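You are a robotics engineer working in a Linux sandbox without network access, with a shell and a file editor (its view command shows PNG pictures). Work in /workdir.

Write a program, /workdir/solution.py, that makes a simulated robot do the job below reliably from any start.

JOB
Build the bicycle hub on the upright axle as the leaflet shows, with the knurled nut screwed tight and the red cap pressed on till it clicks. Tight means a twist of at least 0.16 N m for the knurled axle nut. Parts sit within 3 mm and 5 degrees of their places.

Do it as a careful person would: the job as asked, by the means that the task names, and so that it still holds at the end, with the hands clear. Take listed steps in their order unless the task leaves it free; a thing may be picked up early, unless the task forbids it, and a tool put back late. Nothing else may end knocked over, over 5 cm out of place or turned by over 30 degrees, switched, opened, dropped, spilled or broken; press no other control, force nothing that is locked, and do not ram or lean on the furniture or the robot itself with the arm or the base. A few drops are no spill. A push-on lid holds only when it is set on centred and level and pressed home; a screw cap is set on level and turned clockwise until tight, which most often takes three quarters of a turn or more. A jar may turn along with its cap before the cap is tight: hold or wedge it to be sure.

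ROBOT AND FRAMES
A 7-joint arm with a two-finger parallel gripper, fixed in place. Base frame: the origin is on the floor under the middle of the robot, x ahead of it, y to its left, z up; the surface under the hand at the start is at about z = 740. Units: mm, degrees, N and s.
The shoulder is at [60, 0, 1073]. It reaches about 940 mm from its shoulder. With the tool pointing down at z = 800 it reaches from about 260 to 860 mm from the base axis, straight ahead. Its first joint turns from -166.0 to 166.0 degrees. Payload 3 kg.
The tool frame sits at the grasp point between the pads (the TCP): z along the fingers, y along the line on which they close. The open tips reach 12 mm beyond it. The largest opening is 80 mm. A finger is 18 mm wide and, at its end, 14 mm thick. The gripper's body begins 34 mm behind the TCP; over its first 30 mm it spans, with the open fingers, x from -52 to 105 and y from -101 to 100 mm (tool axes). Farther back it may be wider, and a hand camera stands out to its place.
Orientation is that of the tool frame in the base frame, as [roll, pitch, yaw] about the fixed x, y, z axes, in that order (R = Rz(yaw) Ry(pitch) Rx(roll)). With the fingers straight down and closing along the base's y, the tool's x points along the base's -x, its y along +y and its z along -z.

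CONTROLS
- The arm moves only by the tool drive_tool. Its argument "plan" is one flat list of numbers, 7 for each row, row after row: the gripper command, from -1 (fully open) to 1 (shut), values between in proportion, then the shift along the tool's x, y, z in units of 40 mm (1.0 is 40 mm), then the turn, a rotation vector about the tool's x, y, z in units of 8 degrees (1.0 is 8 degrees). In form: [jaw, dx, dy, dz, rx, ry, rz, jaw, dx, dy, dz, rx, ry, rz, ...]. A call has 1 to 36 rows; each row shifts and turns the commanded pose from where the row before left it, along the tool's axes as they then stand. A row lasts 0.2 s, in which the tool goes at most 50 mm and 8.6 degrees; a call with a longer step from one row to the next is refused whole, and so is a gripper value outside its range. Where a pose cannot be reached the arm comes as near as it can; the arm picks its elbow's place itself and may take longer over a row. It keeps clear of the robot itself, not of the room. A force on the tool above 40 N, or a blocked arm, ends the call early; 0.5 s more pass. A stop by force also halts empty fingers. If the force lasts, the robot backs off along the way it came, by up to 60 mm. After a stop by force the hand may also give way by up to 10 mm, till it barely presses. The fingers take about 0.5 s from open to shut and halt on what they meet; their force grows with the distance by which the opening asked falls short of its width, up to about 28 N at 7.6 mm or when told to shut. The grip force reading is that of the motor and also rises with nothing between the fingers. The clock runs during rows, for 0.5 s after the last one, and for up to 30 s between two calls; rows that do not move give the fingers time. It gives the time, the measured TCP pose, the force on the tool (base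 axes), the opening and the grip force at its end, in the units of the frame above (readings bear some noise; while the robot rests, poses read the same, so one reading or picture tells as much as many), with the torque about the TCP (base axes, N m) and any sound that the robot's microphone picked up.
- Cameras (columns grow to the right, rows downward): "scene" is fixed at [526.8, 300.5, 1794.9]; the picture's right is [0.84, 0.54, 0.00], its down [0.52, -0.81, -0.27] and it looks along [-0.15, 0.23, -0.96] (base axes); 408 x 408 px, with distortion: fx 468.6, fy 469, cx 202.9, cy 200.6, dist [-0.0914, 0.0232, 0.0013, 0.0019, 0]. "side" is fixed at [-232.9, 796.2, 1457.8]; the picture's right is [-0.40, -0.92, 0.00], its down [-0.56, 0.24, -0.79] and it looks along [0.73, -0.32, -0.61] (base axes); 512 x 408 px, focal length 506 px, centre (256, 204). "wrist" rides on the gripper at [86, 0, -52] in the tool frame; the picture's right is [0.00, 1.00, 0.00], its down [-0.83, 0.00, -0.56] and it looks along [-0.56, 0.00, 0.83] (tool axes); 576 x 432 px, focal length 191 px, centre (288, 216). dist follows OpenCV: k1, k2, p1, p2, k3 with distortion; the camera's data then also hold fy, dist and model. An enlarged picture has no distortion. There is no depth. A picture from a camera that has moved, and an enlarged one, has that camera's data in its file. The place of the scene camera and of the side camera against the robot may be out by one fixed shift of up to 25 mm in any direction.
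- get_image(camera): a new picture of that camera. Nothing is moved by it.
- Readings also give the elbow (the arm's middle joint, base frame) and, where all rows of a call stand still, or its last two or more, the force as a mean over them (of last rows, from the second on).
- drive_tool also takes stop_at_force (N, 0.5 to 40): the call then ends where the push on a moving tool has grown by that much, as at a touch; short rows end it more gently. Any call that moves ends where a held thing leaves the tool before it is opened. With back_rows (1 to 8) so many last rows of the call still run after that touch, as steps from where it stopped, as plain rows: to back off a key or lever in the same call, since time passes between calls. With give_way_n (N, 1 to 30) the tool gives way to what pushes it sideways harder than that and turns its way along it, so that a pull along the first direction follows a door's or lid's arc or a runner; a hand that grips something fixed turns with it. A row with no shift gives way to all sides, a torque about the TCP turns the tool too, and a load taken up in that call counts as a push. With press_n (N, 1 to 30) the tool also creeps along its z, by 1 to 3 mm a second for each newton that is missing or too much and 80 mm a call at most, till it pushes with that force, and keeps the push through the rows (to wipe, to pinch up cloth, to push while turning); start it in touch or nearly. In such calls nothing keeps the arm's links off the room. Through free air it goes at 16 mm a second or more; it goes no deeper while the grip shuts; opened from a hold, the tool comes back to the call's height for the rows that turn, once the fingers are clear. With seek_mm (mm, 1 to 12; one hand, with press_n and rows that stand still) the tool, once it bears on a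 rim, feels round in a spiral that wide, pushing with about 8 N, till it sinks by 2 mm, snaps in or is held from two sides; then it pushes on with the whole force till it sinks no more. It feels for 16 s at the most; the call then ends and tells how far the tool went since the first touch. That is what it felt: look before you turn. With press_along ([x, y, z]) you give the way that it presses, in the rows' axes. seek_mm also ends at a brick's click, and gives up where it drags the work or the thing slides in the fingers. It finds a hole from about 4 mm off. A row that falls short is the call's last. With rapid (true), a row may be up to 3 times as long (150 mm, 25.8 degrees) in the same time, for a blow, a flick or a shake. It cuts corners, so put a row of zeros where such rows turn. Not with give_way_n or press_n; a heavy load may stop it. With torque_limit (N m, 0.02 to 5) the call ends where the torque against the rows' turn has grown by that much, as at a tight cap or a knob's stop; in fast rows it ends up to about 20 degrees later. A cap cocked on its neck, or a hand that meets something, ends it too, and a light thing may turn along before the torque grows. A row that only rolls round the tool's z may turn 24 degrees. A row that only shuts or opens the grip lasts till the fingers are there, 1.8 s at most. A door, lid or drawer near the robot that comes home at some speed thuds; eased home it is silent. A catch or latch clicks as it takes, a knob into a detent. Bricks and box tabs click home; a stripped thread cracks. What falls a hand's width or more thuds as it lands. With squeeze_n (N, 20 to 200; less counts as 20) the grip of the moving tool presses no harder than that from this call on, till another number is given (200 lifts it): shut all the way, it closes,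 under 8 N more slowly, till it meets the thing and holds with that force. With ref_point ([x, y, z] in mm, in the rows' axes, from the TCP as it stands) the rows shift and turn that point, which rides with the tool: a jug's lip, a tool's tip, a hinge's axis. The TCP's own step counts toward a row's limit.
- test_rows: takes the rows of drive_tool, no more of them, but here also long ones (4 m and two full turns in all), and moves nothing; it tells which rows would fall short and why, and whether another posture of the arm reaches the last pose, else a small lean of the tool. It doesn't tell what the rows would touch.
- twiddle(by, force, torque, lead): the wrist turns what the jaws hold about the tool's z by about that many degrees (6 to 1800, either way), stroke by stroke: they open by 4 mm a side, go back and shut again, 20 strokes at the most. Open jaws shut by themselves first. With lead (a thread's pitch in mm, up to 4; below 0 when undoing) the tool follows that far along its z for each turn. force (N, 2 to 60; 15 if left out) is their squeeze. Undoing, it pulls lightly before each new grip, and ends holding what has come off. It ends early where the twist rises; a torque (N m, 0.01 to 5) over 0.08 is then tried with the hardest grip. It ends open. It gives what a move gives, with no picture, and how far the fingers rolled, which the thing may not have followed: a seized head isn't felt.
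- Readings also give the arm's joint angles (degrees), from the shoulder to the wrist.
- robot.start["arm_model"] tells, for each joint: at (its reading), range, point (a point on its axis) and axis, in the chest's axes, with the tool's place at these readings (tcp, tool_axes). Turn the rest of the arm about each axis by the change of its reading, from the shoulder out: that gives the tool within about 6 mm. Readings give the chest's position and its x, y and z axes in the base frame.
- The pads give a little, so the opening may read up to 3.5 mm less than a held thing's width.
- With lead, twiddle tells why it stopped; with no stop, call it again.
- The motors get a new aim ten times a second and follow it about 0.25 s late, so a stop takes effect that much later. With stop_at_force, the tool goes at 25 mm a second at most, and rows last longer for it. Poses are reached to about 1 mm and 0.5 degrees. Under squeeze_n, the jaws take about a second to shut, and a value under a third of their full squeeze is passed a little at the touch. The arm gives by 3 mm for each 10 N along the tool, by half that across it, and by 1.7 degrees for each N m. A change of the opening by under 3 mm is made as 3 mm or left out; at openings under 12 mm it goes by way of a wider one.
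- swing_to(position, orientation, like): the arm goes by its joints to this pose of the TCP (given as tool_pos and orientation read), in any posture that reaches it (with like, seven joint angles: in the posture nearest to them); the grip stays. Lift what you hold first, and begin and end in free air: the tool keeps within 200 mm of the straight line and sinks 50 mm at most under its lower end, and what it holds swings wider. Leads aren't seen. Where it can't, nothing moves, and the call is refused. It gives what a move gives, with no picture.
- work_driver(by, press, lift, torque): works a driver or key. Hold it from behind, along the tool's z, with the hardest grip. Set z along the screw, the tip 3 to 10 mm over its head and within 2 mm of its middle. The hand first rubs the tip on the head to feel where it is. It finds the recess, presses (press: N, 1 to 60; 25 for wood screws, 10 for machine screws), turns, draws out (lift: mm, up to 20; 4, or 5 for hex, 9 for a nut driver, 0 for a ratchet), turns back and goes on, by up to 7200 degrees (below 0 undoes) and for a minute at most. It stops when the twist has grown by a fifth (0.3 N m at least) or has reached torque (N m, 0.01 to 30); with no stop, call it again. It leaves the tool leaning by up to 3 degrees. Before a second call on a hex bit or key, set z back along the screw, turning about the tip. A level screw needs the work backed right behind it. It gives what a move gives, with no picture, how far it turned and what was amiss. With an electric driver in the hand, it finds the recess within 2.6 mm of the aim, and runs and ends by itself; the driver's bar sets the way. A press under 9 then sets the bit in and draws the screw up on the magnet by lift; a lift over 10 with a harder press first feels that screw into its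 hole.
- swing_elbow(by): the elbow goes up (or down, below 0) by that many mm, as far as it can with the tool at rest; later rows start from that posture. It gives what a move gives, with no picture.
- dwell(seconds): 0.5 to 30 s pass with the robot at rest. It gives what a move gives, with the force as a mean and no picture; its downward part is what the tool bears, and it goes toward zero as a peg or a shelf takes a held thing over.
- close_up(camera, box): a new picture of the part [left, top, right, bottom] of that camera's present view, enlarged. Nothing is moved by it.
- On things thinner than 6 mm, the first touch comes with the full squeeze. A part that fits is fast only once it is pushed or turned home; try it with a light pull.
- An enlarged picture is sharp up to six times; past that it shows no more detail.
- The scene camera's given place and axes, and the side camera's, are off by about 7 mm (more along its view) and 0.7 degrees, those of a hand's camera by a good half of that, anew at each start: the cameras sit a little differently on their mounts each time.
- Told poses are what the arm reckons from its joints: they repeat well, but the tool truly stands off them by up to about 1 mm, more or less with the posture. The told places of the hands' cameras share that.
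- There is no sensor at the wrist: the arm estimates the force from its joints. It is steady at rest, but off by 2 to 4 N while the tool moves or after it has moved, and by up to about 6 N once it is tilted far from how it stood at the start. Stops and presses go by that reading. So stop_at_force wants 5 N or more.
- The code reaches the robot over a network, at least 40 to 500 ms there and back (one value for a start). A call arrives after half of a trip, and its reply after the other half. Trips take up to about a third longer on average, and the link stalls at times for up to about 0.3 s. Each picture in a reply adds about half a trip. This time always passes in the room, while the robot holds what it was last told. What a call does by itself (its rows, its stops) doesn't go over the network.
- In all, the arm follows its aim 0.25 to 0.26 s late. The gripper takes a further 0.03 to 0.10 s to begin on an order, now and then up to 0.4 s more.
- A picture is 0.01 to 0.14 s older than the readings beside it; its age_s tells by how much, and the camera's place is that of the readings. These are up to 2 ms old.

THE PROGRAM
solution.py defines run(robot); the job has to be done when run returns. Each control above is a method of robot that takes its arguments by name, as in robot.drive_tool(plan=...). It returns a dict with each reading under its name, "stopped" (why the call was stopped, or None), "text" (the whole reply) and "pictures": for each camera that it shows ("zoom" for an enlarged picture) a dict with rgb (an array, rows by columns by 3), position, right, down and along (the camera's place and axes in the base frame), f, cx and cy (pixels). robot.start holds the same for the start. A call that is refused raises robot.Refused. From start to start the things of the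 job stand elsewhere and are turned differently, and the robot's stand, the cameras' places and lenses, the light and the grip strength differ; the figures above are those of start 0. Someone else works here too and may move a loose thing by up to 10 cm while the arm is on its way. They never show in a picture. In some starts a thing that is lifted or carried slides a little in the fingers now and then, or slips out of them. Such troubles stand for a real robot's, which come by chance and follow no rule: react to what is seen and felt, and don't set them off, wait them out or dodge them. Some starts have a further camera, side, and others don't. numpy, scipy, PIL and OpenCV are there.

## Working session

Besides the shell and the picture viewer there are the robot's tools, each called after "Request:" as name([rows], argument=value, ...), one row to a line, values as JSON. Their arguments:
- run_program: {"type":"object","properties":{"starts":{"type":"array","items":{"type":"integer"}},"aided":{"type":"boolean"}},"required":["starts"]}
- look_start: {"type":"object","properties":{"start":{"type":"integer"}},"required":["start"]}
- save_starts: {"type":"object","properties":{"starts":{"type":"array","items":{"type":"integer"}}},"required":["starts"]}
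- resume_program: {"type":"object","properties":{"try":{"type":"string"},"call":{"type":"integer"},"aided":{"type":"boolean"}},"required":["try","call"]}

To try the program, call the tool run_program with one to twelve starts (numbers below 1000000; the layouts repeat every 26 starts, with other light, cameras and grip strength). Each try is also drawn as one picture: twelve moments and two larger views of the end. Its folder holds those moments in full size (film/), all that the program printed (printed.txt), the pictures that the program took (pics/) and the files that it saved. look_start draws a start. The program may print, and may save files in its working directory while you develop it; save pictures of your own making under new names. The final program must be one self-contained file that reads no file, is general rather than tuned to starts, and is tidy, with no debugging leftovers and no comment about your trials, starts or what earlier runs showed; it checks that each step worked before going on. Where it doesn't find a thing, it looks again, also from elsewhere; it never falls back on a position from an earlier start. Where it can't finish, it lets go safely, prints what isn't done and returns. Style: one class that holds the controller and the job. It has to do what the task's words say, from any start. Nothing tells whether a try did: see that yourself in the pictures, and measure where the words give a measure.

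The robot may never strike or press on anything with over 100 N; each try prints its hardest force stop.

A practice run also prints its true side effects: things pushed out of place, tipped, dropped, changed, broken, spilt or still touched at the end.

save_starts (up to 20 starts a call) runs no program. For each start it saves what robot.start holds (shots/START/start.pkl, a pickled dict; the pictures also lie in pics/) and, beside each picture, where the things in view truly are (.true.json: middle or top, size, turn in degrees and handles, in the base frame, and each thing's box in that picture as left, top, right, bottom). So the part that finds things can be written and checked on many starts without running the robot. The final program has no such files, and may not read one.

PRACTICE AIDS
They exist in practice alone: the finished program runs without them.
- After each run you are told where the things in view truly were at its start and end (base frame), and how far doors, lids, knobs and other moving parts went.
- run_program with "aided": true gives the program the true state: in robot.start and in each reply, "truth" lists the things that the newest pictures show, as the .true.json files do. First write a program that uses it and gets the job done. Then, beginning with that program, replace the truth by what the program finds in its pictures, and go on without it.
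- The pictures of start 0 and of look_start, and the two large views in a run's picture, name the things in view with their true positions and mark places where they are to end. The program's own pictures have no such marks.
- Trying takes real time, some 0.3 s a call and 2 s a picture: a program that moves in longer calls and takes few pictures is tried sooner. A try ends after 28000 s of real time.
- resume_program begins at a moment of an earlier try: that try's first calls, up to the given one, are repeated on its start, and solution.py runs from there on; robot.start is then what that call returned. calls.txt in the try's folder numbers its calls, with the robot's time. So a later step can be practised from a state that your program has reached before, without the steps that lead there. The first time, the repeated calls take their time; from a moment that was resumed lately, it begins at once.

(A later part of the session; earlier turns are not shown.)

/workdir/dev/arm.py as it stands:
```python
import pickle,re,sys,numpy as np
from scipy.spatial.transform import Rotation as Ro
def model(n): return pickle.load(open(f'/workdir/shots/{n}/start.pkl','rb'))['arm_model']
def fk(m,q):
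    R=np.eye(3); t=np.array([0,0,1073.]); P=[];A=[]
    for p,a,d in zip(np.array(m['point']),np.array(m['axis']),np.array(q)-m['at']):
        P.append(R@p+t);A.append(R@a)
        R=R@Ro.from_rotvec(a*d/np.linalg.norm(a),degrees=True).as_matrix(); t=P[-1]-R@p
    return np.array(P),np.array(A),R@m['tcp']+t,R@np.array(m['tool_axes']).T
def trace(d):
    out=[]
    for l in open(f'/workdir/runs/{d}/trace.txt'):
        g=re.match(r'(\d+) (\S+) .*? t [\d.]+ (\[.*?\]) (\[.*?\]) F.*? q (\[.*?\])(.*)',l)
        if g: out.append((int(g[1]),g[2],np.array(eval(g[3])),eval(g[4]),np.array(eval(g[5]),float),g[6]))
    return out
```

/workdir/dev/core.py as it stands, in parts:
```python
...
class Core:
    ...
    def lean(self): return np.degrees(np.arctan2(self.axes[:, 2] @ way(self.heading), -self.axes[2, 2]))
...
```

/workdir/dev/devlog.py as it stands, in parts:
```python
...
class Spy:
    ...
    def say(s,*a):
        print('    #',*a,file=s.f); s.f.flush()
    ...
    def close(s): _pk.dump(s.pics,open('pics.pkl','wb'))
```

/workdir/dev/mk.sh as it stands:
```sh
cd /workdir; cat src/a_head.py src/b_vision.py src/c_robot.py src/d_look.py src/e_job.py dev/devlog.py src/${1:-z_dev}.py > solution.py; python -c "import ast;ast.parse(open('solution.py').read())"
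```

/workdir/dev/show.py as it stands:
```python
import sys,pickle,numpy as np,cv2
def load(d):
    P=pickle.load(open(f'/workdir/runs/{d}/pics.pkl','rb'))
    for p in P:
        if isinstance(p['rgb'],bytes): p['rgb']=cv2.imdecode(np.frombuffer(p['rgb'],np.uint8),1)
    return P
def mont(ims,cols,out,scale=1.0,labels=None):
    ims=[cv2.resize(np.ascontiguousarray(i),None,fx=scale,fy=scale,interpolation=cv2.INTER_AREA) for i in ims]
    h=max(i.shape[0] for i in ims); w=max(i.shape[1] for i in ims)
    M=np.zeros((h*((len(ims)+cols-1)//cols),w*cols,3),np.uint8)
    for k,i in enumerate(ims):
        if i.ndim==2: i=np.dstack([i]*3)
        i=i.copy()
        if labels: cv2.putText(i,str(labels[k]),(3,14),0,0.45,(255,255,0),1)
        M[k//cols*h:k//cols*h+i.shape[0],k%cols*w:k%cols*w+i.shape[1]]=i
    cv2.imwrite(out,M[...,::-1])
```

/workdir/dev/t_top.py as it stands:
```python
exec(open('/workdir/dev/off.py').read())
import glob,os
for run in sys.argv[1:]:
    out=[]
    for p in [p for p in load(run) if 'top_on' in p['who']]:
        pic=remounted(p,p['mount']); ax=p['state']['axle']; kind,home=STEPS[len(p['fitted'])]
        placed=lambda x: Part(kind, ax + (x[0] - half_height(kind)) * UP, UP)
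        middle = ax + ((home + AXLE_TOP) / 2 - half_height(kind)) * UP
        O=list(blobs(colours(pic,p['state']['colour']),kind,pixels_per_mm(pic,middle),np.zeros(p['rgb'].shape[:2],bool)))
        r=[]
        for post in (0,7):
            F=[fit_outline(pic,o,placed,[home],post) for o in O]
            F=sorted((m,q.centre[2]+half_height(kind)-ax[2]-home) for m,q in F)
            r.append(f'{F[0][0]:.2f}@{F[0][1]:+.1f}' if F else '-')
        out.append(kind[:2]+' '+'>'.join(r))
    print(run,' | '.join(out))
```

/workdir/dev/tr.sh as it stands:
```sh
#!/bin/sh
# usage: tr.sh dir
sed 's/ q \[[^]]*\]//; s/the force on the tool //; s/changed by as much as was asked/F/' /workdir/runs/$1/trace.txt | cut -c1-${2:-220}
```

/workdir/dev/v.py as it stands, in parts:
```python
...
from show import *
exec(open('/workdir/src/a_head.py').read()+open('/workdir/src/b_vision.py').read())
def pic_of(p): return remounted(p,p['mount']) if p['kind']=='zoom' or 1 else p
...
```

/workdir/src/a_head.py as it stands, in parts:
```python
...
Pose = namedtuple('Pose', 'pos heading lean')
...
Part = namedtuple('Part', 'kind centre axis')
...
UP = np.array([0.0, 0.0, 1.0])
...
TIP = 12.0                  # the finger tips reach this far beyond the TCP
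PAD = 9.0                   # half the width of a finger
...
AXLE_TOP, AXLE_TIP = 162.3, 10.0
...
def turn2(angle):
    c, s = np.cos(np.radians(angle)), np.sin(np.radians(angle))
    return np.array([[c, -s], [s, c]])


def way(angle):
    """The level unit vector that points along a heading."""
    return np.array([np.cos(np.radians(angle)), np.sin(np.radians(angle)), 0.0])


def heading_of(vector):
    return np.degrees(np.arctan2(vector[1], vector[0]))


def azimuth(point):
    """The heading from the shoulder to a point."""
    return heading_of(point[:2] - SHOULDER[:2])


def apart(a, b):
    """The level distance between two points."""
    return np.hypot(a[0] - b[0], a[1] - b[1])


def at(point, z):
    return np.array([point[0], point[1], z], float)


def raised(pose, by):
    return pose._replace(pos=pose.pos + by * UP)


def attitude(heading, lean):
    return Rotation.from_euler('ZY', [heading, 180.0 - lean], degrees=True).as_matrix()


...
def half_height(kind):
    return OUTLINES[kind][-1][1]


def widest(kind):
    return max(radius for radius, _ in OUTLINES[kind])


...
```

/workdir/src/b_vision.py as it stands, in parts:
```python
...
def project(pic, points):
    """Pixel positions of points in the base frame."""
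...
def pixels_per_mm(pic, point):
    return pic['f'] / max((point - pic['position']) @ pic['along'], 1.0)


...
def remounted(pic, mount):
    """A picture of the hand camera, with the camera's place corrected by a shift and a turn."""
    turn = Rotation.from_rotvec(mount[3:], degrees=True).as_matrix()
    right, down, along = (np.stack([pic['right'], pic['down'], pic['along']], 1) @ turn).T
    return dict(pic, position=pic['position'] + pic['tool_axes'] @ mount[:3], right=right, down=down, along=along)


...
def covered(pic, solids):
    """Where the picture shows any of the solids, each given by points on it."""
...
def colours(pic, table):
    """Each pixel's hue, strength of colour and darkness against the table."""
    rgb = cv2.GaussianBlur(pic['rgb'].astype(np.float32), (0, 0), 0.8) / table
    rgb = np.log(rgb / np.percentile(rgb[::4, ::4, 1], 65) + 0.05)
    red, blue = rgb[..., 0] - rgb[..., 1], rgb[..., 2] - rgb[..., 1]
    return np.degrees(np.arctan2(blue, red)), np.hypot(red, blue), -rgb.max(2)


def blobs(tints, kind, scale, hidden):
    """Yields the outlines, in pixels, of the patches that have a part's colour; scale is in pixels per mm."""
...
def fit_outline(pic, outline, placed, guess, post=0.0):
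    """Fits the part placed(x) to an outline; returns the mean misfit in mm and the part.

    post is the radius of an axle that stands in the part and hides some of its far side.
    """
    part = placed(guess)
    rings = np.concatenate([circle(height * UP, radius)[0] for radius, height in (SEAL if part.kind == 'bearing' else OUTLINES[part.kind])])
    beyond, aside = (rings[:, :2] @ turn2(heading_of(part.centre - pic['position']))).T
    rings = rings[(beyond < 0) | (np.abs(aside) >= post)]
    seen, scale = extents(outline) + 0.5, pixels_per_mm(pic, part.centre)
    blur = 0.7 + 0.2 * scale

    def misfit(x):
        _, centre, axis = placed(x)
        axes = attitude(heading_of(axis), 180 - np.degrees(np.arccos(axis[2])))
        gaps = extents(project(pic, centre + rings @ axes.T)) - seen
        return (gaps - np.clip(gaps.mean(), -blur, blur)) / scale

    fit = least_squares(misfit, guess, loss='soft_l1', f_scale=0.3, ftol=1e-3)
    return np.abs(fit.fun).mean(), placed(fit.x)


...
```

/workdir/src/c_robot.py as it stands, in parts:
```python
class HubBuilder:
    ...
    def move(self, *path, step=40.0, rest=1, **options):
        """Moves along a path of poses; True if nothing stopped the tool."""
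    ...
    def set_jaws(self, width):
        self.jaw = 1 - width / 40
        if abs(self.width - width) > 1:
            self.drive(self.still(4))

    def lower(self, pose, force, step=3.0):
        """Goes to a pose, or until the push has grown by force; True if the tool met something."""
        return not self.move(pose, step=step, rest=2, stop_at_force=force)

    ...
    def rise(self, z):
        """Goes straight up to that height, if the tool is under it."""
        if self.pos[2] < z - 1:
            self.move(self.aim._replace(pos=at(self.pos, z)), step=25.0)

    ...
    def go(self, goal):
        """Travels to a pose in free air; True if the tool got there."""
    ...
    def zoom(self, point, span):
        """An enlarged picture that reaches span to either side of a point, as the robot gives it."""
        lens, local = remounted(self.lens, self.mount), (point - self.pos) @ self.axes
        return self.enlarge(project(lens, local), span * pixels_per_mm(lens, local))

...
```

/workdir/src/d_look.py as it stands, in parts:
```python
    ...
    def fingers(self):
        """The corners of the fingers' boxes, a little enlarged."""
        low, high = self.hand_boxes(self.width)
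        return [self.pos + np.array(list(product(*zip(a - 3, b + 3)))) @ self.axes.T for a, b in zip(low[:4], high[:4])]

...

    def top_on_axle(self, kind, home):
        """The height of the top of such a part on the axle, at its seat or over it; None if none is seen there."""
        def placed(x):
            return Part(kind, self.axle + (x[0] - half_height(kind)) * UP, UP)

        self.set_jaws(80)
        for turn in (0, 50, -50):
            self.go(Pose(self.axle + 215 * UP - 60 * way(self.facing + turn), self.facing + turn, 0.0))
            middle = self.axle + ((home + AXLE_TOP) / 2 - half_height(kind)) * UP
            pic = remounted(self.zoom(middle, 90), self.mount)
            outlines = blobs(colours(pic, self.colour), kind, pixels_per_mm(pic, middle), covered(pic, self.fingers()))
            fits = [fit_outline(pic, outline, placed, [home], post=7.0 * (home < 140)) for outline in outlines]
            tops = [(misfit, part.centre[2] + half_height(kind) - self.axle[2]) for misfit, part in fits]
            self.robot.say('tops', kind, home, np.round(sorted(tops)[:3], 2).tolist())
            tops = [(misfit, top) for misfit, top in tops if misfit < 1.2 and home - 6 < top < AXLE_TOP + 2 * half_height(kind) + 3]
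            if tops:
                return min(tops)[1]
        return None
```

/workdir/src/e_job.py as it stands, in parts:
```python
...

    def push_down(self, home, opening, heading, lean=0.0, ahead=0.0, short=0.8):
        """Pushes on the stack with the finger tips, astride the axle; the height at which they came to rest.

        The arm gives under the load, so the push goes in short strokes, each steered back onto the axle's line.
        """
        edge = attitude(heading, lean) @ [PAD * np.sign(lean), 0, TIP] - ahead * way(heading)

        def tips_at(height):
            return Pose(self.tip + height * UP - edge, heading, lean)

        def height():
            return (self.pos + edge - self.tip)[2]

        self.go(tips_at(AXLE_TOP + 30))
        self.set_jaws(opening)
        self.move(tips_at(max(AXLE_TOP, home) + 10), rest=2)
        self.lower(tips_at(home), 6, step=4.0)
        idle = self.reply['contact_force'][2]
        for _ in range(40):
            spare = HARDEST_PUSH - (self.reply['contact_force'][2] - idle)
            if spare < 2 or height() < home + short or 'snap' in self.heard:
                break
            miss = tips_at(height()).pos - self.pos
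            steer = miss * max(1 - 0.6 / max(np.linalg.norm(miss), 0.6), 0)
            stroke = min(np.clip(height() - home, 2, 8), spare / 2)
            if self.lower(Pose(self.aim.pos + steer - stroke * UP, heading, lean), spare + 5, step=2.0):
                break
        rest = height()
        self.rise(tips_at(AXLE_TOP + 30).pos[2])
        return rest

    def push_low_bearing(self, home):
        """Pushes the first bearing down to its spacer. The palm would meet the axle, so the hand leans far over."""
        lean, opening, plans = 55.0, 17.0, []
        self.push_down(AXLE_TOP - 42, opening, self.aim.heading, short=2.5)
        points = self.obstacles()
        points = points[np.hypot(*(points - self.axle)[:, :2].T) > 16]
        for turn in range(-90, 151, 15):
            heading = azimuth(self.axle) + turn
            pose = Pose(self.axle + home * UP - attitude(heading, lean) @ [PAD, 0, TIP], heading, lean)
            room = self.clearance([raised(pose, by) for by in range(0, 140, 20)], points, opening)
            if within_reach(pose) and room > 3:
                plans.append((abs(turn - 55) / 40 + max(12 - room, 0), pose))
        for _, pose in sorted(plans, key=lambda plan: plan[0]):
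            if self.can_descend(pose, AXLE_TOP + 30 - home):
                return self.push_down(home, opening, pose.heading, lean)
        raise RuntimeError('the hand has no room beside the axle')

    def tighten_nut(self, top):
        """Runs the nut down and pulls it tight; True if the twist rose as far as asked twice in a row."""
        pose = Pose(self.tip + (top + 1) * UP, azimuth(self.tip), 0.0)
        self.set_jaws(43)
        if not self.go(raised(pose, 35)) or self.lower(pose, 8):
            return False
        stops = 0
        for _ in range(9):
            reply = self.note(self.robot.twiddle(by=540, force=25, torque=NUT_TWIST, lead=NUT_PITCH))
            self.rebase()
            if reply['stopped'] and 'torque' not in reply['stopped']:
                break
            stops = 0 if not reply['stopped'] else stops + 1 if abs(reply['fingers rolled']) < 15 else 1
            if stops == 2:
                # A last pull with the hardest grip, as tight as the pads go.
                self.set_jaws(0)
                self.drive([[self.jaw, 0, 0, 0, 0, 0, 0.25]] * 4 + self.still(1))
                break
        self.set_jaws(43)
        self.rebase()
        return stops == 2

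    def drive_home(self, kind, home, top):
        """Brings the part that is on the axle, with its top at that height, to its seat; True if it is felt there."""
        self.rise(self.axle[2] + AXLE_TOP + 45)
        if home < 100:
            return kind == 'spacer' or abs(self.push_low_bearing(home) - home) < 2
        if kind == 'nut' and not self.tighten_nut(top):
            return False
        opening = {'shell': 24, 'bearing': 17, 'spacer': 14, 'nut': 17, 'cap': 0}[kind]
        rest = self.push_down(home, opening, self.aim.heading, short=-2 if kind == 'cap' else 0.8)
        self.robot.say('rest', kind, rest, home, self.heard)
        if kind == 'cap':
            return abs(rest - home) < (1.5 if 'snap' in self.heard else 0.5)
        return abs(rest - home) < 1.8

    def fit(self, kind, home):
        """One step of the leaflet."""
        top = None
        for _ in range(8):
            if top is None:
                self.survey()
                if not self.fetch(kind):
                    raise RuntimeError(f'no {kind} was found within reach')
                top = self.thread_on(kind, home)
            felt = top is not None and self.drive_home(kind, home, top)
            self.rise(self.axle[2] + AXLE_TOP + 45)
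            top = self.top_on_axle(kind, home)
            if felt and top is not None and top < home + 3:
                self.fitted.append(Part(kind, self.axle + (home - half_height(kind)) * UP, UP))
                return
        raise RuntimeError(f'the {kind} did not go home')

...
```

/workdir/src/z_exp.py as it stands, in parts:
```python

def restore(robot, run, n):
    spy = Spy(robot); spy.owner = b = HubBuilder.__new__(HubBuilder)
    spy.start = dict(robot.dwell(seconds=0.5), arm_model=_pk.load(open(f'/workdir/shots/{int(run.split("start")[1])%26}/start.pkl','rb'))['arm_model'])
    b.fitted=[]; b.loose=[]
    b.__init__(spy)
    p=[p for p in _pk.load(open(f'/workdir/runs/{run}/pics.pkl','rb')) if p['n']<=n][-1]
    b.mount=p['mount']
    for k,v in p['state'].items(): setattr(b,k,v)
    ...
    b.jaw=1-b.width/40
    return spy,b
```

```bash
cd /workdir && python - <<'E'
def sub(f,a,b,n=1):
    s=open(f).read(); assert s.count(a)>=1,(f,a); open(f,'w').write(s.replace(a,b) if n==0 else s.replace(a,b,n))
f='src/e_job.py'
sub(f,'''    def push_down(self, home, opening, heading, lean=0.0, ahead=0.0, short=0.8):
        """Pushes on the stack with the finger tips, astride the axle; the height at which they came to rest.

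        The arm gives under the load, so the push goes in short strokes, each steered back onto the axle's line.
        """
        edge = attitude(heading, lean) @ [PAD * np.sign(lean), 0, TIP] - ahead * way(heading)
''','''    def push_down(self, lowest, opening, heading, lean=0.0):
        """Pushes on the stack with the finger tips, astride the axle, to that height or as hard as allowed; the height reached.

        The arm gives under the load, so the push goes in short strokes, each steered back onto the axle's line.
        """
        edge = attitude(heading, lean) @ [PAD * np.sign(lean), 0, TIP]
''')
sub(f,'''        self.move(tips_at(max(AXLE_TOP, home) + 10), rest=2)
        self.lower(tips_at(home), 6, step=4.0)
''','''        self.move(tips_at(max(AXLE_TOP, lowest) + 12), rest=2)
        self.lower(tips_at(lowest - 0.8), 6, step=4.0)
''')
sub(f,"height() < home + short or","height() < lowest or")
sub(f,"stroke = min(np.clip(height() - home, 2, 8), spare / 2)","stroke = min(np.clip(height() - lowest, 3, 8), spare / 2)")
sub(f,"self.push_down(AXLE_TOP - 42, opening, self.aim.heading, short=2.5)","self.push_down(AXLE_TOP - 39.5, opening, self.aim.heading)")
sub(f,"return self.push_down(home, opening, pose.heading, lean)","return self.push_down(home - 2.5, opening, pose.heading, lean)")
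sub(f,'''    def tighten_nut(self, top):''','''    def centre_shell(self):
        """Shuts the fingers on the shell's top from two sides, which stands it straight round the axle."""
        self.set_jaws(52)
        for turn in (0, 90):
            pose = Pose(self.tip + (AXLE_TOP - 32.5) * UP, azimuth(self.tip) + turn, 0.0)
            if self.go(raised(pose, 60)) and not self.lower(pose, 8, step=5.0):
                self.set_jaws(0)
                self.set_jaws(52)
            self.rise(pose.pos[2] + 60)

    def tighten_nut(self, top):''')
sub(f,'''        opening = {'shell': 24, 'bearing': 17, 'spacer': 14, 'nut': 17, 'cap': 0}[kind]
        rest = self.push_down(home, opening, self.aim.heading, short=-2 if kind == 'cap' else 0.8)
''','''        if kind == 'bearing' and top < home + 11:
            # It sits on the rim of a shell that leans.
            self.centre_shell()
        opening = {'shell': 24, 'bearing': 17, 'spacer': 14, 'nut': 17, 'cap': 0}[kind]
        rest = self.push_down(home + (-2.5 if kind in ('bearing', 'cap') else 0.8), opening, self.aim.heading)
''')
E
cat > /tmp/job.py <<'E'
def run(robot):
    spy,b=restore(robot,'020_start17',191); b.tip[2]=740.5
    def show(tag):
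        b.rise(b.axle[2]+AXLE_TOP+45); print(b.top_on_axle('bearing',122))
        print(tag,[(t['name'],t['centre'],t['tilt']) for t in spy.truth if apart(t['centre'],b.axle)<9 and t['size'][0]<60])
    try:
        show('before'); print(b.drive_home('bearing',122,130)); show('after')
    finally: spy.close()
E
cat src/z_exp.py /tmp/job.py > src/z_e1.py; sh dev/mk.sh z_e1; grep -n "" runs/020_start17/trace.txt | grep "thread_on" | sed -n '8,14p' | cut -c1-100
```

```text
106:76 lower<thread_on 12 [6] t 138.9 [522.7, 424.5, 909.2] [180, 0, -137] F [2, 0, -1] w 26.4 q [40
107:77 lower<thread_on 13 [12] t 142.2 [523.6, 425.4, 896.3] [180, 0, -137] F [1, 0, 2] w 26.4 q [40
108:78 set_jaws<let_go<thread_on 4  t 144.0 [523.6, 425.4, 896.4] [180, 0, -137] F [1, -1, 1] w 42.4
169:127 go<thread_on 13  t 238.3 [524.6, 425.7, 1002.2] [-180, 0, -137] F [0, 0, -1] w 35.3 q [35, 1
170:128 thread_on 3  t 239.7 [524.0, 425.3, 985.6] [180, 0, -137] F [2, 0, -1] w 35.3 q [35, 19, 8, 
171:129 lower<thread_on 12 [6] t 243.1 [522.8, 425.2, 971.3] [-180, 0, -137] F [0, 0, 2] w 35.3 q [3
172:130 lower<thread_on 36 [7] t 251.2 [523.0, 424.8, 899.6] [-180, 0, -137] F [0, 1, 2] w 35.3 q [3
```

Request:
resume_program(try="020_start17", call=191, aided=true)

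```text
start 17: the program ran to its end; ended at 413 s after 26 calls; force stops 0; side effects: none; picture: runs/022_start17/film.png
truly, at the start (base frame, mm): axle spacer middle [393.0, 550.0, 746.0], turned -171.0 degrees; sealed bearing middle [468.0, 559.0, 744.0], turned -77.0 degrees; hub shell middle [343.0, 605.0, 776.0], turned 130.0 degrees; sealed bearing middle [429.0, 326.0, 744.0], turned -73.0 degrees; axle spacer middle [530.0, 260.0, 746.0], turned -8.0 degrees; knurled axle nut middle [489.0, 311.0, 746.0], turned 49.0 degrees; axle end cap middle [735.0, 298.0, 747.0], turned -102.0 degrees
truly, at the end (base frame, mm): axle spacer middle [393.0, 550.0, 746.0], turned -171.0 degrees; sealed bearing middle [524.0, 425.0, 865.0], turned -84.0 degrees; hub shell middle [522.0, 425.0, 825.0], turned 108.0 degrees; knurled axle nut middle [489.0, 311.0, 746.0], turned 49.0 degrees; axle end cap middle [735.0, 298.0, 747.0], turned -102.0 degrees; leaflet middle [651.0, 675.0, 873.0], turned -29.0 degrees
130.18911587530738
before [('sealed bearing', [524.0, 425.0, 866.0], 1), ('hub shell', [522.0, 426.0, 825.0], 2)]
False
129.73654204365153
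after [('sealed bearing', [524.0, 425.0, 865.0], 1), ('hub shell', [522.0, 425.0, 825.0], 1)]
```

```bash
cd /workdir && sh dev/tr.sh 022_start17 140 | grep -v "close_up\|truth [al]" | sed 's/<push_down<[a-z_]*//' ; python - <<'E'
exec(open('/workdir/dev/off.py').read())
ims=[]
for p in [p for p in load('022_start17')+load('021_start17') if 'top_on' in p['who']]:
    pic=remounted(p,p['mount']); ax=p['state']['axle']
    uv=project(pic,ax+118*UP).astype(int)
    ims.append(p['rgb'][max(uv[1]-100,0):uv[1]+100,uv[0]-100:uv[0]+100])
mont(ims,5,'dev/a.png',1.3)
E
```

```text
1 snap<__init__<restore get_image 
2 go<top_on_axle<show 4  t 362.9 [481.0, 382.5, 955.9] [-180, 0, -135] F [-1, 1, -1] w 79.4  
    # tops bearing 122 [[0.35, 130.19], [0.39, 130.18], [10.4, 178.06]]
4 set_jaws<centre_shell<drive_home 4  t 365.4 [481.0, 382.5, 955.8] [-180, 0, -135] F [-1, 1, -1] w 51.5  
5 go<centre_shell<drive_home 5  t 367.2 [522.7, 424.9, 930.0] [180, 0, -137] F [-2, 0, 2] w 51.5  
6 lower<centre_shell<drive_home 14 [8] t 370.9 [522.9, 424.9, 870.2] [180, 0, -137] F [1, 1, 0] w 51.5  
7 set_jaws<centre_shell<drive_home 4  t 372.8 [523.0, 424.9, 870.4] [180, 0, -137] F [1, 1, 0] w 35.0  
      truth hub shell [523.0, 425.0, 826.0] yaw 108.0 tilt 1
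8 set_jaws<centre_shell<drive_home 4  t 374.6 [523.0, 424.9, 870.4] [180, 0, -137] F [1, 1, 0] w 51.9  
9 rise<centre_shell<drive_home 4  t 376.3 [522.1, 424.8, 930.4] [180, 0, -137] F [1, -1, 2] w 51.9  
10 go<centre_shell<drive_home 16  t 380.4 [522.2, 425.0, 929.9] [180, 0, -48] F [1, -2, 1] w 51.9  
11 lower<centre_shell<drive_home 14 [8] t 384.1 [522.7, 424.6, 869.7] [180, 0, -48] F [0, 1, 1] w 51.9  
12 set_jaws<centre_shell<drive_home 4  t 385.9 [522.7, 424.5, 869.8] [180, 0, -48] F [-1, 0, 1] w 35.0  
      truth hub shell [522.0, 425.0, 825.0] yaw 108.0 tilt 1
13 set_jaws<centre_shell<drive_home 4  t 387.8 [522.7, 424.5, 869.9] [180, 0, -48] F [-1, 1, 1] w 51.9  
14 rise<centre_shell<drive_home 4  t 389.5 [522.2, 424.9, 929.9] [180, 0, -48] F [0, -1, 1] w 51.9  
15 go 4  t 391.2 [522.7, 424.6, 944.5] [180, 0, -48] F [1, 1, 2] w 51.9  
16 set_jaws 4  t 393.1 [522.7, 424.6, 944.4] [180, 0, -48] F [1, 1, 2] w 16.9  
17 push_down<drive_home 3  t 394.6 [522.6, 424.7, 927.3] [180, 0, -48] F [0, 0, 2] w 16.9  
18 lower 16 [6] t 398.2 [523.3, 424.9, 882.6] [180, 0, -48] F [0, 1, 0] w 16.9 stopped in row 13: F 
      truth sealed bearing [524.0, 425.0, 866.0] yaw -84.0 tilt 0
19 lower 7 [38.0] t 400.4 [523.6, 424.9, 882.5] [-180, 0, -47] F [-5, -5, 16] w 17.5  
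20 lower 7 [22.2] t 402.7 [523.5, 424.9, 882.4] [-180, 0, -47] F [-10, -10, 32] w 17.5  
      truth sealed bearing [524.0, 425.0, 865.0] yaw -84.0 tilt 1
21 rise 5  t 404.6 [523.0, 424.6, 944.4] [-180, 0, -47] F [3, -2, -1] w 16.9  
    # rest bearing 129.89999999999998 122 
22 rise<show 2  t 405.9 [523.0, 424.4, 948.2] [-180, 0, -47] F [0, 0, 0] w 16.9  
23 set_jaws<top_on_axle<show 4  t 407.9 [523.0, 424.4, 948.1] [-180, 0, -47] F [0, 0, 0] w 80.0  
24 go<top_on_axle<show 16  t 412.0 [480.6, 382.4, 956.3] [180, 0, -135] F [-1, 1, -1] w 80.0  
    # tops bearing 122 [[0.34, 129.74], [0.38, 129.73], [10.43, 178.17]]
```

View /workdir/dev/a.png

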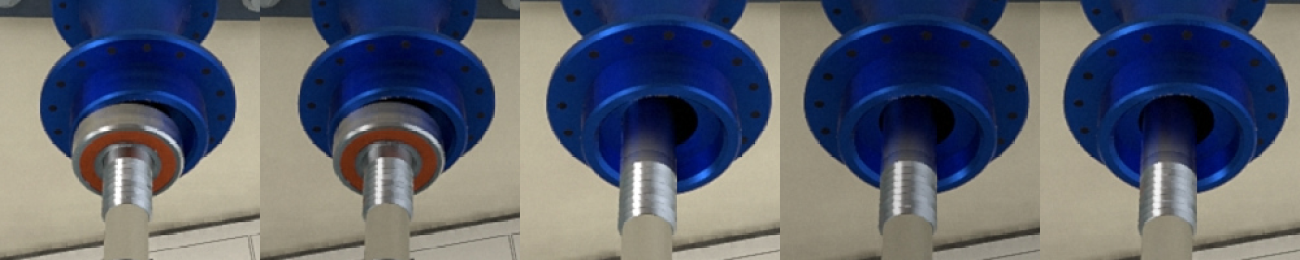

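```bash
cd /workdir && cat > dev/t_lean.py <<'E'
exec(open('/workdir/dev/off.py').read())
for run in sys.argv[1:]:
    out=[]
    for p in [p for p in load(run) if 'top_on' in p['who'] and (len(p['fitted'])==2 or run[:3]=='021')]:
        pic=remounted(p,p['mount']); ax=p['state']['axle']; f=p['state']['facing']
        def placed(x):
            top=ax+121*UP+x[0]*way(f)+x[1]*way(f+90); bot=ax+49*UP+x[2]*way(f)+x[3]*way(f+90)
            return Part('shell',(top+bot)/2,(top-bot)/np.linalg.norm(top-bot))
        O=list(blobs(colours(pic,p['state']['colour']),'shell',pixels_per_mm(pic,ax+100*UP),np.zeros(p['rgb'].shape[:2],bool)))
        F=sorted([fit_outline(pic,o,placed,[.1,.1,0,0],7) for o in O],key=lambda a:a[0])
        m,q=F[0]; t=(q.centre+36*q.axis-ax)[:2]@turn2(f); b=(q.centre-36*q.axis-ax)[:2]@turn2(f)
        out.append(f'{m:.2f} top {t.round(1)} bot {b.round(1)}')
    print(run,' | '.join(out))
E
python dev/t_lean.py 019_start0 019_start4 019_start13 019_start16 020_start0 020_start16 020_start17 020_start18 020_start19 020_start20 021_start17
cat > /tmp/job.py <<'E'
def run(robot):
    spy,b=restore(robot,'020_start17',78); b.tip[2]=740.5
    def show(tag):
        print(tag,[(t['name'],t['centre'],t['tilt']) for t in spy.truth if apart(t['centre'],b.axle)<9 and t['size'][0]<60])
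    try:
        print(b.drive_home('bearing',56,150)); b.rise(b.axle[2]+AXLE_TOP+45); print(b.top_on_axle('bearing',56)); show('b1')
        b.fitted.append(Part('bearing', b.axle + 52 * UP, UP))
        b.fit('shell',121); show('shell'); b.fit('bearing',122); show('b2')
    finally: spy.close()
E
cat src/z_exp.py /tmp/job.py > src/z_e1.py; sh dev/mk.sh z_e1
```

```text
019_start0 0.25 top [-0.7  0.3] bot [-0.6  0.1]
019_start4 0.16 top [ 0.3 -0.4] bot [-0.1 -0. ]
019_start13 0.30 top [0.5 0.9] bot [ 0.  -0.1]
019_start16 0.28 top [ 0.  -0.2] bot [-0.3 -0.6]
020_start0 0.24 top [-1.3  1.3] bot [-1.2  0.5]
020_start16 0.26 top [-1.7 -0.4] bot [-0.2 -1. ]
020_start17 0.31 top [0.4 2.3] bot [-0.2  0.8]
020_start18 0.24 top [-1.1  0.2] bot [-0.5  0.5]
020_start19 0.29 top [-1.1  0.8] bot [-1.2  0.7]
020_start20 0.33 top [0.  0.5] bot [-0.2  0.4]
021_start17 0.21 top [-0.2  2. ] bot [-0.1  0.8] | 0.22 top [-0.1  1.3] bot [-0.1  0.8] | 0.30 top [-0.   1.1] bot [-0.3  1. ]
```

Request:
resume_program(try="020_start17", call=78, aided=true)

```text
start 17: the program ran to its end; ended at 352 s after 109 calls; force stops 0; side effects: none; picture: runs/023_start17/film.png
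truly, at the start (base frame, mm): axle spacer middle [393.0, 550.0, 746.0], turned -171.0 degrees; sealed bearing middle [468.0, 559.0, 744.0], turned -77.0 degrees; hub shell middle [343.0, 605.0, 776.0], turned 130.0 degrees; sealed bearing middle [429.0, 326.0, 744.0], turned -73.0 degrees; axle spacer middle [530.0, 260.0, 746.0], turned -8.0 degrees; knurled axle nut middle [489.0, 311.0, 746.0], turned 49.0 degrees; axle end cap middle [735.0, 298.0, 747.0], turned -102.0 degrees
truly, at the end (base frame, mm): axle spacer middle [393.0, 550.0, 746.0], turned -171.0 degrees; sealed bearing middle [524.0, 425.0, 858.0], turned -89.0 degrees; hub shell middle [523.0, 425.0, 825.0], turned 106.0 degrees; sealed bearing middle [523.0, 424.0, 792.0], turned -76.0 degrees; axle spacer middle [523.0, 424.0, 781.0], turned 6.0 degrees; knurled axle nut middle [489.0, 311.0, 746.0], turned 49.0 degrees; axle end cap middle [735.0, 298.0, 747.0], turned -102.0 degrees; leaflet middle [651.0, 675.0, 873.0], turned -29.0 degrees
True
55.84504936274118
b1 [('sealed bearing', [523.0, 424.0, 792.0], 0), ('axle spacer', [523.0, 424.0, 782.0], 0)]
shell [('hub shell', [523.0, 425.0, 825.0], 0), ('sealed bearing', [523.0, 424.0, 792.0], 0), ('axle spacer', [523.0, 424.0, 781.0], 0)]
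b2 [('sealed bearing', [524.0, 425.0, 858.0], 0), ('hub shell', [523.0, 425.0, 825.0], 0), ('sealed bearing', [523.0, 424.0, 792.0], 0), ('axle spacer', [523.0, 424.0, 781.0], 0)]
```

```bash
cd /workdir && python - <<'E'
import re
def sub(f,a,b,n=1):
    s=open(f).read(); assert s.count(a)>=1,(f,a); open(f,'w').write(s.replace(a,b) if n==0 else s.replace(a,b,n))
s=open('src/d_look.py').read()
s=s[:s.index('    def top_on_axle')]+'''    def look_at_stack(self, placed, guess):
        """Yields, from one side of the axle after another, the parts placed(x) that fit what is seen, the best first."""
        kind, centre, _ = placed(guess)
        middle = (centre + self.axle + (AXLE_TOP - half_height(kind)) * UP) / 2
        self.rise(self.axle[2] + AXLE_TOP + 45)
        self.set_jaws(80)
        for turn in (0, 50, -50):
            self.go(Pose(self.axle + 215 * UP - 60 * way(self.facing + turn), self.facing + turn, 0.0))
            pic = remounted(self.zoom(middle, 90), self.mount)
            outlines = blobs(colours(pic, self.colour), kind, pixels_per_mm(pic, middle), covered(pic, self.fingers()))
            fits = [fit_outline(pic, outline, placed, guess, post=7.0 * (kind != 'cap')) for outline in outlines]
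            self.robot.say('tops', kind, [(round(m, 2), (p.centre + half_height(kind) * p.axis - self.axle).round(1).tolist()) for m, p in sorted(fits, key=lambda fit: fit[0])[:1]])
            yield from (part for misfit, part in sorted(fits, key=lambda fit: fit[0]) if misfit < 1.2)

    def top_on_axle(self, kind, home):
        """The height of the top of such a part on the axle, at its seat or over it; None if none is seen there."""
        for part in self.look_at_stack(lambda x: Part(kind, self.axle + (x[0] - half_height(kind)) * UP, UP), [home]):
            top = part.centre[2] + half_height(kind) - self.axle[2]
            if home - 6 < top < AXLE_TOP + 2 * half_height(kind) + 3:
                return top
        return None

'''
open('src/d_look.py','w').write(s)
s=open('src/e_job.py').read()
a=s.index('    def centre_shell'); b=s.index('    def tighten_nut')
s=s[:a]+'''    def centre_shell(self):
        """Takes the shell by its top and rocks it against the way that it is seen to lean."""
        def placed(x):
            axis = at(x, 72) / np.linalg.norm(at(x, 72))
            return Part('shell', self.axle + 49 * UP + half_height('shell') * axis, axis)

        shell = next(self.look_at_stack(placed, [0.1, 0.1]), None)
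        if shell:
            toward = heading_of(shell.axis)
            heading = azimuth(self.tip) + (toward + 135 - azimuth(self.tip)) % 180 - 45
            pose = Pose(self.tip + (AXLE_TOP - 32.5) * UP, heading, 0.0)
            self.set_jaws(52)
            if self.go(raised(pose, 60)) and not self.lower(pose, 8, step=5.0):
                self.set_jaws(0)
                self.lower(pose._replace(pos=pose.pos - 2.0 * way(toward)), 15, step=1.0)
                self.set_jaws(52)
            self.rise(pose.pos[2] + 60)

'''+s[b:]
s=s.replace('''            self.rise(self.axle[2] + AXLE_TOP + 45)
            top = self.top_on_axle''','''            top = self.top_on_axle''')
open('src/e_job.py','w').write(s)
E
cat > /tmp/job.py <<'E'
def run(robot):
    spy,b=restore(robot,'020_start17',191); b.tip[2]=740.5
    def show(tag):
        b.rise(b.axle[2]+AXLE_TOP+45); print(b.top_on_axle('bearing',122))
        print(tag,[(t['name'],t['centre'],t['tilt']) for t in spy.truth if apart(t['centre'],b.axle)<9 and t['size'][0]<60])
    try:
        for k in range(3):
            ok=b.drive_home('bearing',122,130); print(ok); show('after')
            if ok: break
    finally: spy.close()
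E
cat src/z_exp.py /tmp/job.py > src/z_e1.py; sh dev/mk.sh z_e1
```

```text
(no output)
```

Request:
resume_program(try="020_start17", call=191, aided=true)

```text
start 17: the program ran to its end; ended at 445 s after 45 calls; force stops 0; side effects: none; picture: runs/024_start17/film.png
truly, at the start (base frame, mm): axle spacer middle [393.0, 550.0, 746.0], turned -171.0 degrees; sealed bearing middle [468.0, 559.0, 744.0], turned -77.0 degrees; hub shell middle [343.0, 605.0, 776.0], turned 130.0 degrees; sealed bearing middle [429.0, 326.0, 744.0], turned -73.0 degrees; axle spacer middle [530.0, 260.0, 746.0], turned -8.0 degrees; knurled axle nut middle [489.0, 311.0, 746.0], turned 49.0 degrees; axle end cap middle [735.0, 298.0, 747.0], turned -102.0 degrees
truly, at the end (base frame, mm): axle spacer middle [393.0, 550.0, 746.0], turned -171.0 degrees; sealed bearing middle [524.0, 425.0, 858.0], turned -83.0 degrees; hub shell middle [523.0, 425.0, 825.0], turned 107.0 degrees; knurled axle nut middle [489.0, 311.0, 746.0], turned 49.0 degrees; axle end cap middle [735.0, 298.0, 747.0], turned -102.0 degrees; leaflet middle [651.0, 675.0, 873.0], turned -29.0 degrees
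False
129.75892945718056
after [('sealed bearing', [524.0, 425.0, 865.0], 2), ('hub shell', [523.0, 426.0, 825.0], 1)]
True
122.897204109173
after [('sealed bearing', [524.0, 425.0, 858.0], 0), ('hub shell', [523.0, 425.0, 825.0], 0)]
```

```bash
cd /workdir && sh dev/tr.sh 024_start17 140 | grep -v "close_up\|truth [al]" | sed 's/<push_down<[a-z_]*//' | head -32
```

```text
1 snap<__init__<restore get_image 
2 go<look_at_stack<centre_shell 4  t 362.9 [480.2, 383.1, 956.1] [-180, 0, -135] F [-1, 1, -1] w 79.4  
    # tops shell [(np.float64(0.71), [-3.2, 0.6, 120.9])]
4 set_jaws<centre_shell<drive_home 4  t 365.3 [480.2, 383.1, 956.1] [-180, 0, -135] F [-1, 0, -1] w 51.5  
5 go<centre_shell<drive_home 9  t 368.0 [523.0, 424.6, 929.4] [180, 0, -100] F [0, 1, -1] w 51.5  
6 lower<centre_shell<drive_home 14 [8] t 371.7 [523.4, 424.4, 869.9] [180, 0, -100] F [-1, -1, 2] w 51.5  
7 set_jaws<centre_shell<drive_home 4  t 373.6 [523.5, 424.5, 869.9] [-180, 0, -100] F [-1, -1, 1] w 34.8  
      truth hub shell [523.0, 426.0, 825.0] yaw 107.0 tilt 1
8 lower<centre_shell<drive_home 5 [15] t 375.4 [523.9, 424.4, 869.9] [180, 0, -100] F [-2, 1, 2] w 34.8  
      truth hub shell [524.0, 426.0, 825.0] yaw 107.0 tilt 1
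9 set_jaws<centre_shell<drive_home 4  t 377.3 [525.4, 424.3, 870.0] [180, 0, -100] F [0, -1, 3] w 51.7  
      truth hub shell [523.0, 426.0, 825.0] yaw 107.0 tilt 2
10 rise<centre_shell<drive_home 4  t 379.0 [525.5, 424.2, 930.2] [180, 0, -100] F [-1, -3, 1] w 51.7  
11 go 4  t 380.8 [522.8, 425.0, 944.8] [-180, 0, -100] F [-1, -1, 1] w 51.7  
12 set_jaws 4  t 382.7 [522.9, 424.9, 944.8] [-180, 0, -100] F [-1, -1, 1] w 16.7  
13 push_down<drive_home 3  t 384.1 [522.9, 424.8, 926.6] [180, 0, -100] F [-1, -1, 0] w 16.7  
14 lower 16 [6] t 387.6 [523.1, 424.8, 882.5] [-180, 0, -100] F [0, 1, 1] w 16.7 stopped in row 13: F 
15 lower 7 [38.0] t 389.9 [523.4, 424.8, 882.4] [-180, 0, -100] F [-1, -2, 16] w 16.3  
      truth sealed bearing [524.0, 425.0, 865.0] yaw -83.0 tilt 0
16 lower 7 [23.0] t 392.2 [523.4, 424.9, 882.2] [-180, 0, -100] F [-6, -7, 31] w 16.3  
      truth sealed bearing [524.0, 425.0, 865.0] yaw -83.0 tilt 1
17 lower 3 [7.600000000000001] t 393.7 [523.4, 424.9, 882.1] [-180, 0, -100] F [-6, -7, 33] w 16.3  
18 rise 5  t 395.6 [523.5, 424.4, 945.3] [180, 0, -100] F [0, 1, -1] w 16.7  
      truth sealed bearing [524.0, 425.0, 865.0] yaw -83.0 tilt 2
    # rest bearing 129.60000000000002 122 
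19 rise<show 2  t 396.9 [523.6, 424.2, 948.1] [180, 0, -100] F [0, -1, -1] w 16.7  
20 set_jaws<look_at_stack<top_on_axle 4  t 398.9 [523.6, 424.2, 948.0] [180, 0, -100] F [0, -1, -1] w 79.6  
21 go<look_at_stack<top_on_axle 9  t 401.6 [480.4, 382.4, 955.7] [-180, 0, -135] F [-1, 0, 0] w 79.6  
    # tops bearing [(np.float64(0.2), [0.0, 0.0, 129.8])]
23 go<look_at_stack<centre_shell 4  t 403.9 [480.4, 382.4, 955.6] [-180, 0, -135] F [-1, 0, 0] w 79.6  
    # tops shell [(np.float64(0.88), [0.0, -0.0, 121.0])]
25 set_jaws<centre_shell<drive_home 4  t 406.3 [480.4, 382.4, 955.6] [-180, 0, -135] F [0, 0, 0] w 51.7  
```

```bash
cd /workdir && python - <<'E'
def sub(f,a,b,n=1):
    s=open(f).read(); assert s.count(a)>=1,(f,a); open(f,'w').write(s.replace(a,b) if n==0 else s.replace(a,b,n))
sub('src/b_vision.py','''        axes = attitude(heading_of(axis), 180 - np.degrees(np.arccos(axis[2])))
''','''        axes = cv2.Rodrigues(np.cross(UP, axis) / np.sinc(np.arccos(axis[2]) / np.pi))[0]
''')
sub('src/b_vision.py','post is the radius of an axle that stands in the part and hides some of its far side.','post is the radius of what stands in the part and hides some of its far side.')
sub('src/d_look.py','def look_at_stack(self, placed, guess):','def look_at_stack(self, placed, guess, post):')
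sub('src/d_look.py',"placed, guess, post=7.0 * (kind != 'cap'))","placed, guess, post)")
sub('src/d_look.py','''        for part in self.look_at_stack(lambda x: Part(kind, self.axle + (x[0] - half_height(kind)) * UP, UP), [home]):
''','''        def placed(x):
            return Part(kind, self.axle + (x[0] - half_height(kind)) * UP, UP)

        for part in self.look_at_stack(placed, [home], post=0.0 if kind == 'cap' else 7.0):
''')
sub('src/e_job.py',"self.look_at_stack(placed, [0.1, 0.1])","self.look_at_stack(placed, [0.5, 0.5], post=widest('bearing'))")
sub('src/e_job.py',"pose.pos - 2.0 * way(toward)","pose.pos - 1.5 * way(toward)")
E
python - <<'E'
exec(open('/workdir/dev/off.py').read())
for run in ('020_start17','022_start17','024_start17','021_start17'):
    out=[]
    for p in [p for p in load(run) if ('top_on' in p['who'] or 'look_at' in p['who']) and len(p['fitted']) in (2,3)]:
        pic=remounted(p,p['mount']); ax=p['state']['axle']
        def placed(x):
            axis = at(x, 72) / np.linalg.norm(at(x, 72))
            return Part('shell', ax + 49 * UP + half_height('shell') * axis, axis)
        O=list(blobs(colours(pic,p['state']['colour']),'shell',pixels_per_mm(pic,ax+100*UP),np.zeros(p['rgb'].shape[:2],bool)))
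        m,q=sorted([fit_outline(pic,o,placed,[.5,.5],13.5) for o in O],key=lambda a:a[0])[0]
        out.append(f'{m:.2f} {(72*q.axis[:2]).round(1)}')
    print(run,' | '.join(out))
E
python dev/t_top.py 020_start20
```

```text
020_start17 0.41 [-0.9  2.8] | 0.37 [-1.9  1.6] | 0.37 [-1.9  1.6] | 0.38 [-1.9  1.7] | 0.38 [-1.5  1.7] | 0.38 [-1.9  1.2] | 0.38 [-1.9  1. ] | 0.43 [0.1 0.2]
022_start17 0.40 [-1.7  1.8] | 0.34 [-2.2  0.5]
024_start17 0.39 [-1.8  2. ] | 0.38 [-0.5  1.4] | 0.41 [-0.3  1.7] | 0.40 [0.6 0.6]
021_start17 0.40 [-1.1  2.2] | 0.42 [-0.3  2. ] | 0.43 [-0.5  1.8]
020_start20 sp 0.42@-2.4>0.31@+0.1 | be 0.24@+0.2>0.16@+0.5 | sh 0.39@-0.1>0.34@-0.0 | be 0.20@+0.3>0.15@+0.5 | sp 0.33@-0.4>0.16@-0.1 | nu 0.24@-0.8>0.20@-0.7 | ca 1.62@+1.5>1.83@+1.5 | ca 0.31@-0.2>0.46@+0.1
```

```bash
cd /workdir && sh dev/mk.sh && cat > dev/s2.py <<'E'
"""compact anomaly summary"""
import sys,re,glob,os
for d in sorted(glob.glob(f'/workdir/runs/{sys.argv[1]}*'),key=lambda d:int(d.split('start')[1])):
    out=[]
    for l in open(d+'/trace.txt'):
        l=l.strip()
        if l.startswith('# STEP'): out.append('/'+l.split()[2][:3].upper())
        elif l.startswith('# grip'):
            g=re.match(r'# grip (\w+) \[(.*?)\] \[(.*?)\] (\S+) (\S+) (\S+)',l); ax=[float(a) for a in g[3].split()]
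            st='' if ax[2]>.5 else ('U' if ax[2]<-.5 else 'L')
            out.append('g'+st+('' if g[6]=='None' else f"({','.join(g[2].replace('.','').split()[:2])};{g[4]},{g[5]},{g[6]})"))
        elif l.startswith('# rest'):
            w=l.split(); out.append(f'r{float(w[3])-float(w[4]):+.1f}'+('s' if 'snap' in l else ''))
        elif l.startswith('# tops'):
            g=re.search(r'float64\(([\d.]+)\), \[.*, (.*?)\]',l)
            out.append('t-' if not g or float(g[1])>1.2 else 't' if float(g[1])<.7 else f't({g[1]})')
        elif l.startswith('#'): pass
        elif 'left the tool' in l: out.append('SLIP'+l.split()[0])
        elif 'leant' in l: out.append('LEANT'+l.split()[0])
        elif 'out of reach' in l: out.append('REACH'+l.split()[0])
        elif 'blocked' in l: out.append('BLOCKED'+l.split()[0])
        elif 'since the first touch' in l or '[10, 5]' in l: out.append('seek')
        elif 'centre_shell' in l and 'look_at' in l: out.append('CENTRE')
        elif re.match(r'\d+ (go|rise|take |thread_on |push_down\S* |find)',l) and 'stopped' in l: out.append('STOP'+l.split()[0])
        elif 'crack' in l: out.append('CRACK')
    print(os.path.basename(d)[9:],' '.join(out))
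E
python dev/s2.py 020
```

```text
0 /SPA g g t- /BEA g t- /SHE g r+0.7 t- /BEA g(781,488;-150,-36,-36) g r+0.7 t- /SPA g r+0.6 t- /NUT g r-0.3 t- /CAP g r-0.5s t- t-
16 /SPA gL(686,30;8,18,18) g t- /BEA g t- /SHE g r+0.4 t- /BEA g SLIP161 t- t- t- g r+0.7 t- /SPA g r+0.6 t- /NUT g g(866,-131;8,8,8) g r+0.1 t- /CAP g(795,-78;7,-8,-8) SLIP343 gU(678,-316;0,22,-48) gL(612,-239;1,22,-48) g r-0.6s t-
17 /SPA g t- /BEA g t- /SHE g r+0.8 t- /BEA g r+8.0 t- r+7.7 t- r+7.6 t- r+7.4 t- r+7.5 t- r+7.3 t- r+0.5 t- /SPA g r+0.7 t- /NUT g r+0.2 t- /CAP g SLIP356 t- t- t- g r-0.2s t-
18 /SPA gL(654,33;137,22,-48) g t- /BEA g t- /SHE g r+0.4 t- /BEA g r+0.2 t- /SPA g r+0.5 t- /NUT g r-0.3 t- /CAP g r-0.2s t-
19 /SPA g t- /BEA g t- /SHE g r+0.3 t- /BEA g r+0.1 t- /SPA g r+0.1 t- /NUT g r+0.1 t- /CAP g r-0.3s t-
20 /SPA g t- /BEA g t- /SHE g g r+0.5 t- /BEA g(306,759;0,4,4) g r+0.4 t- /SPA g r+0.5 t- /NUT g r+0.2 t- /CAP g seek r+0.1s t- t-
```

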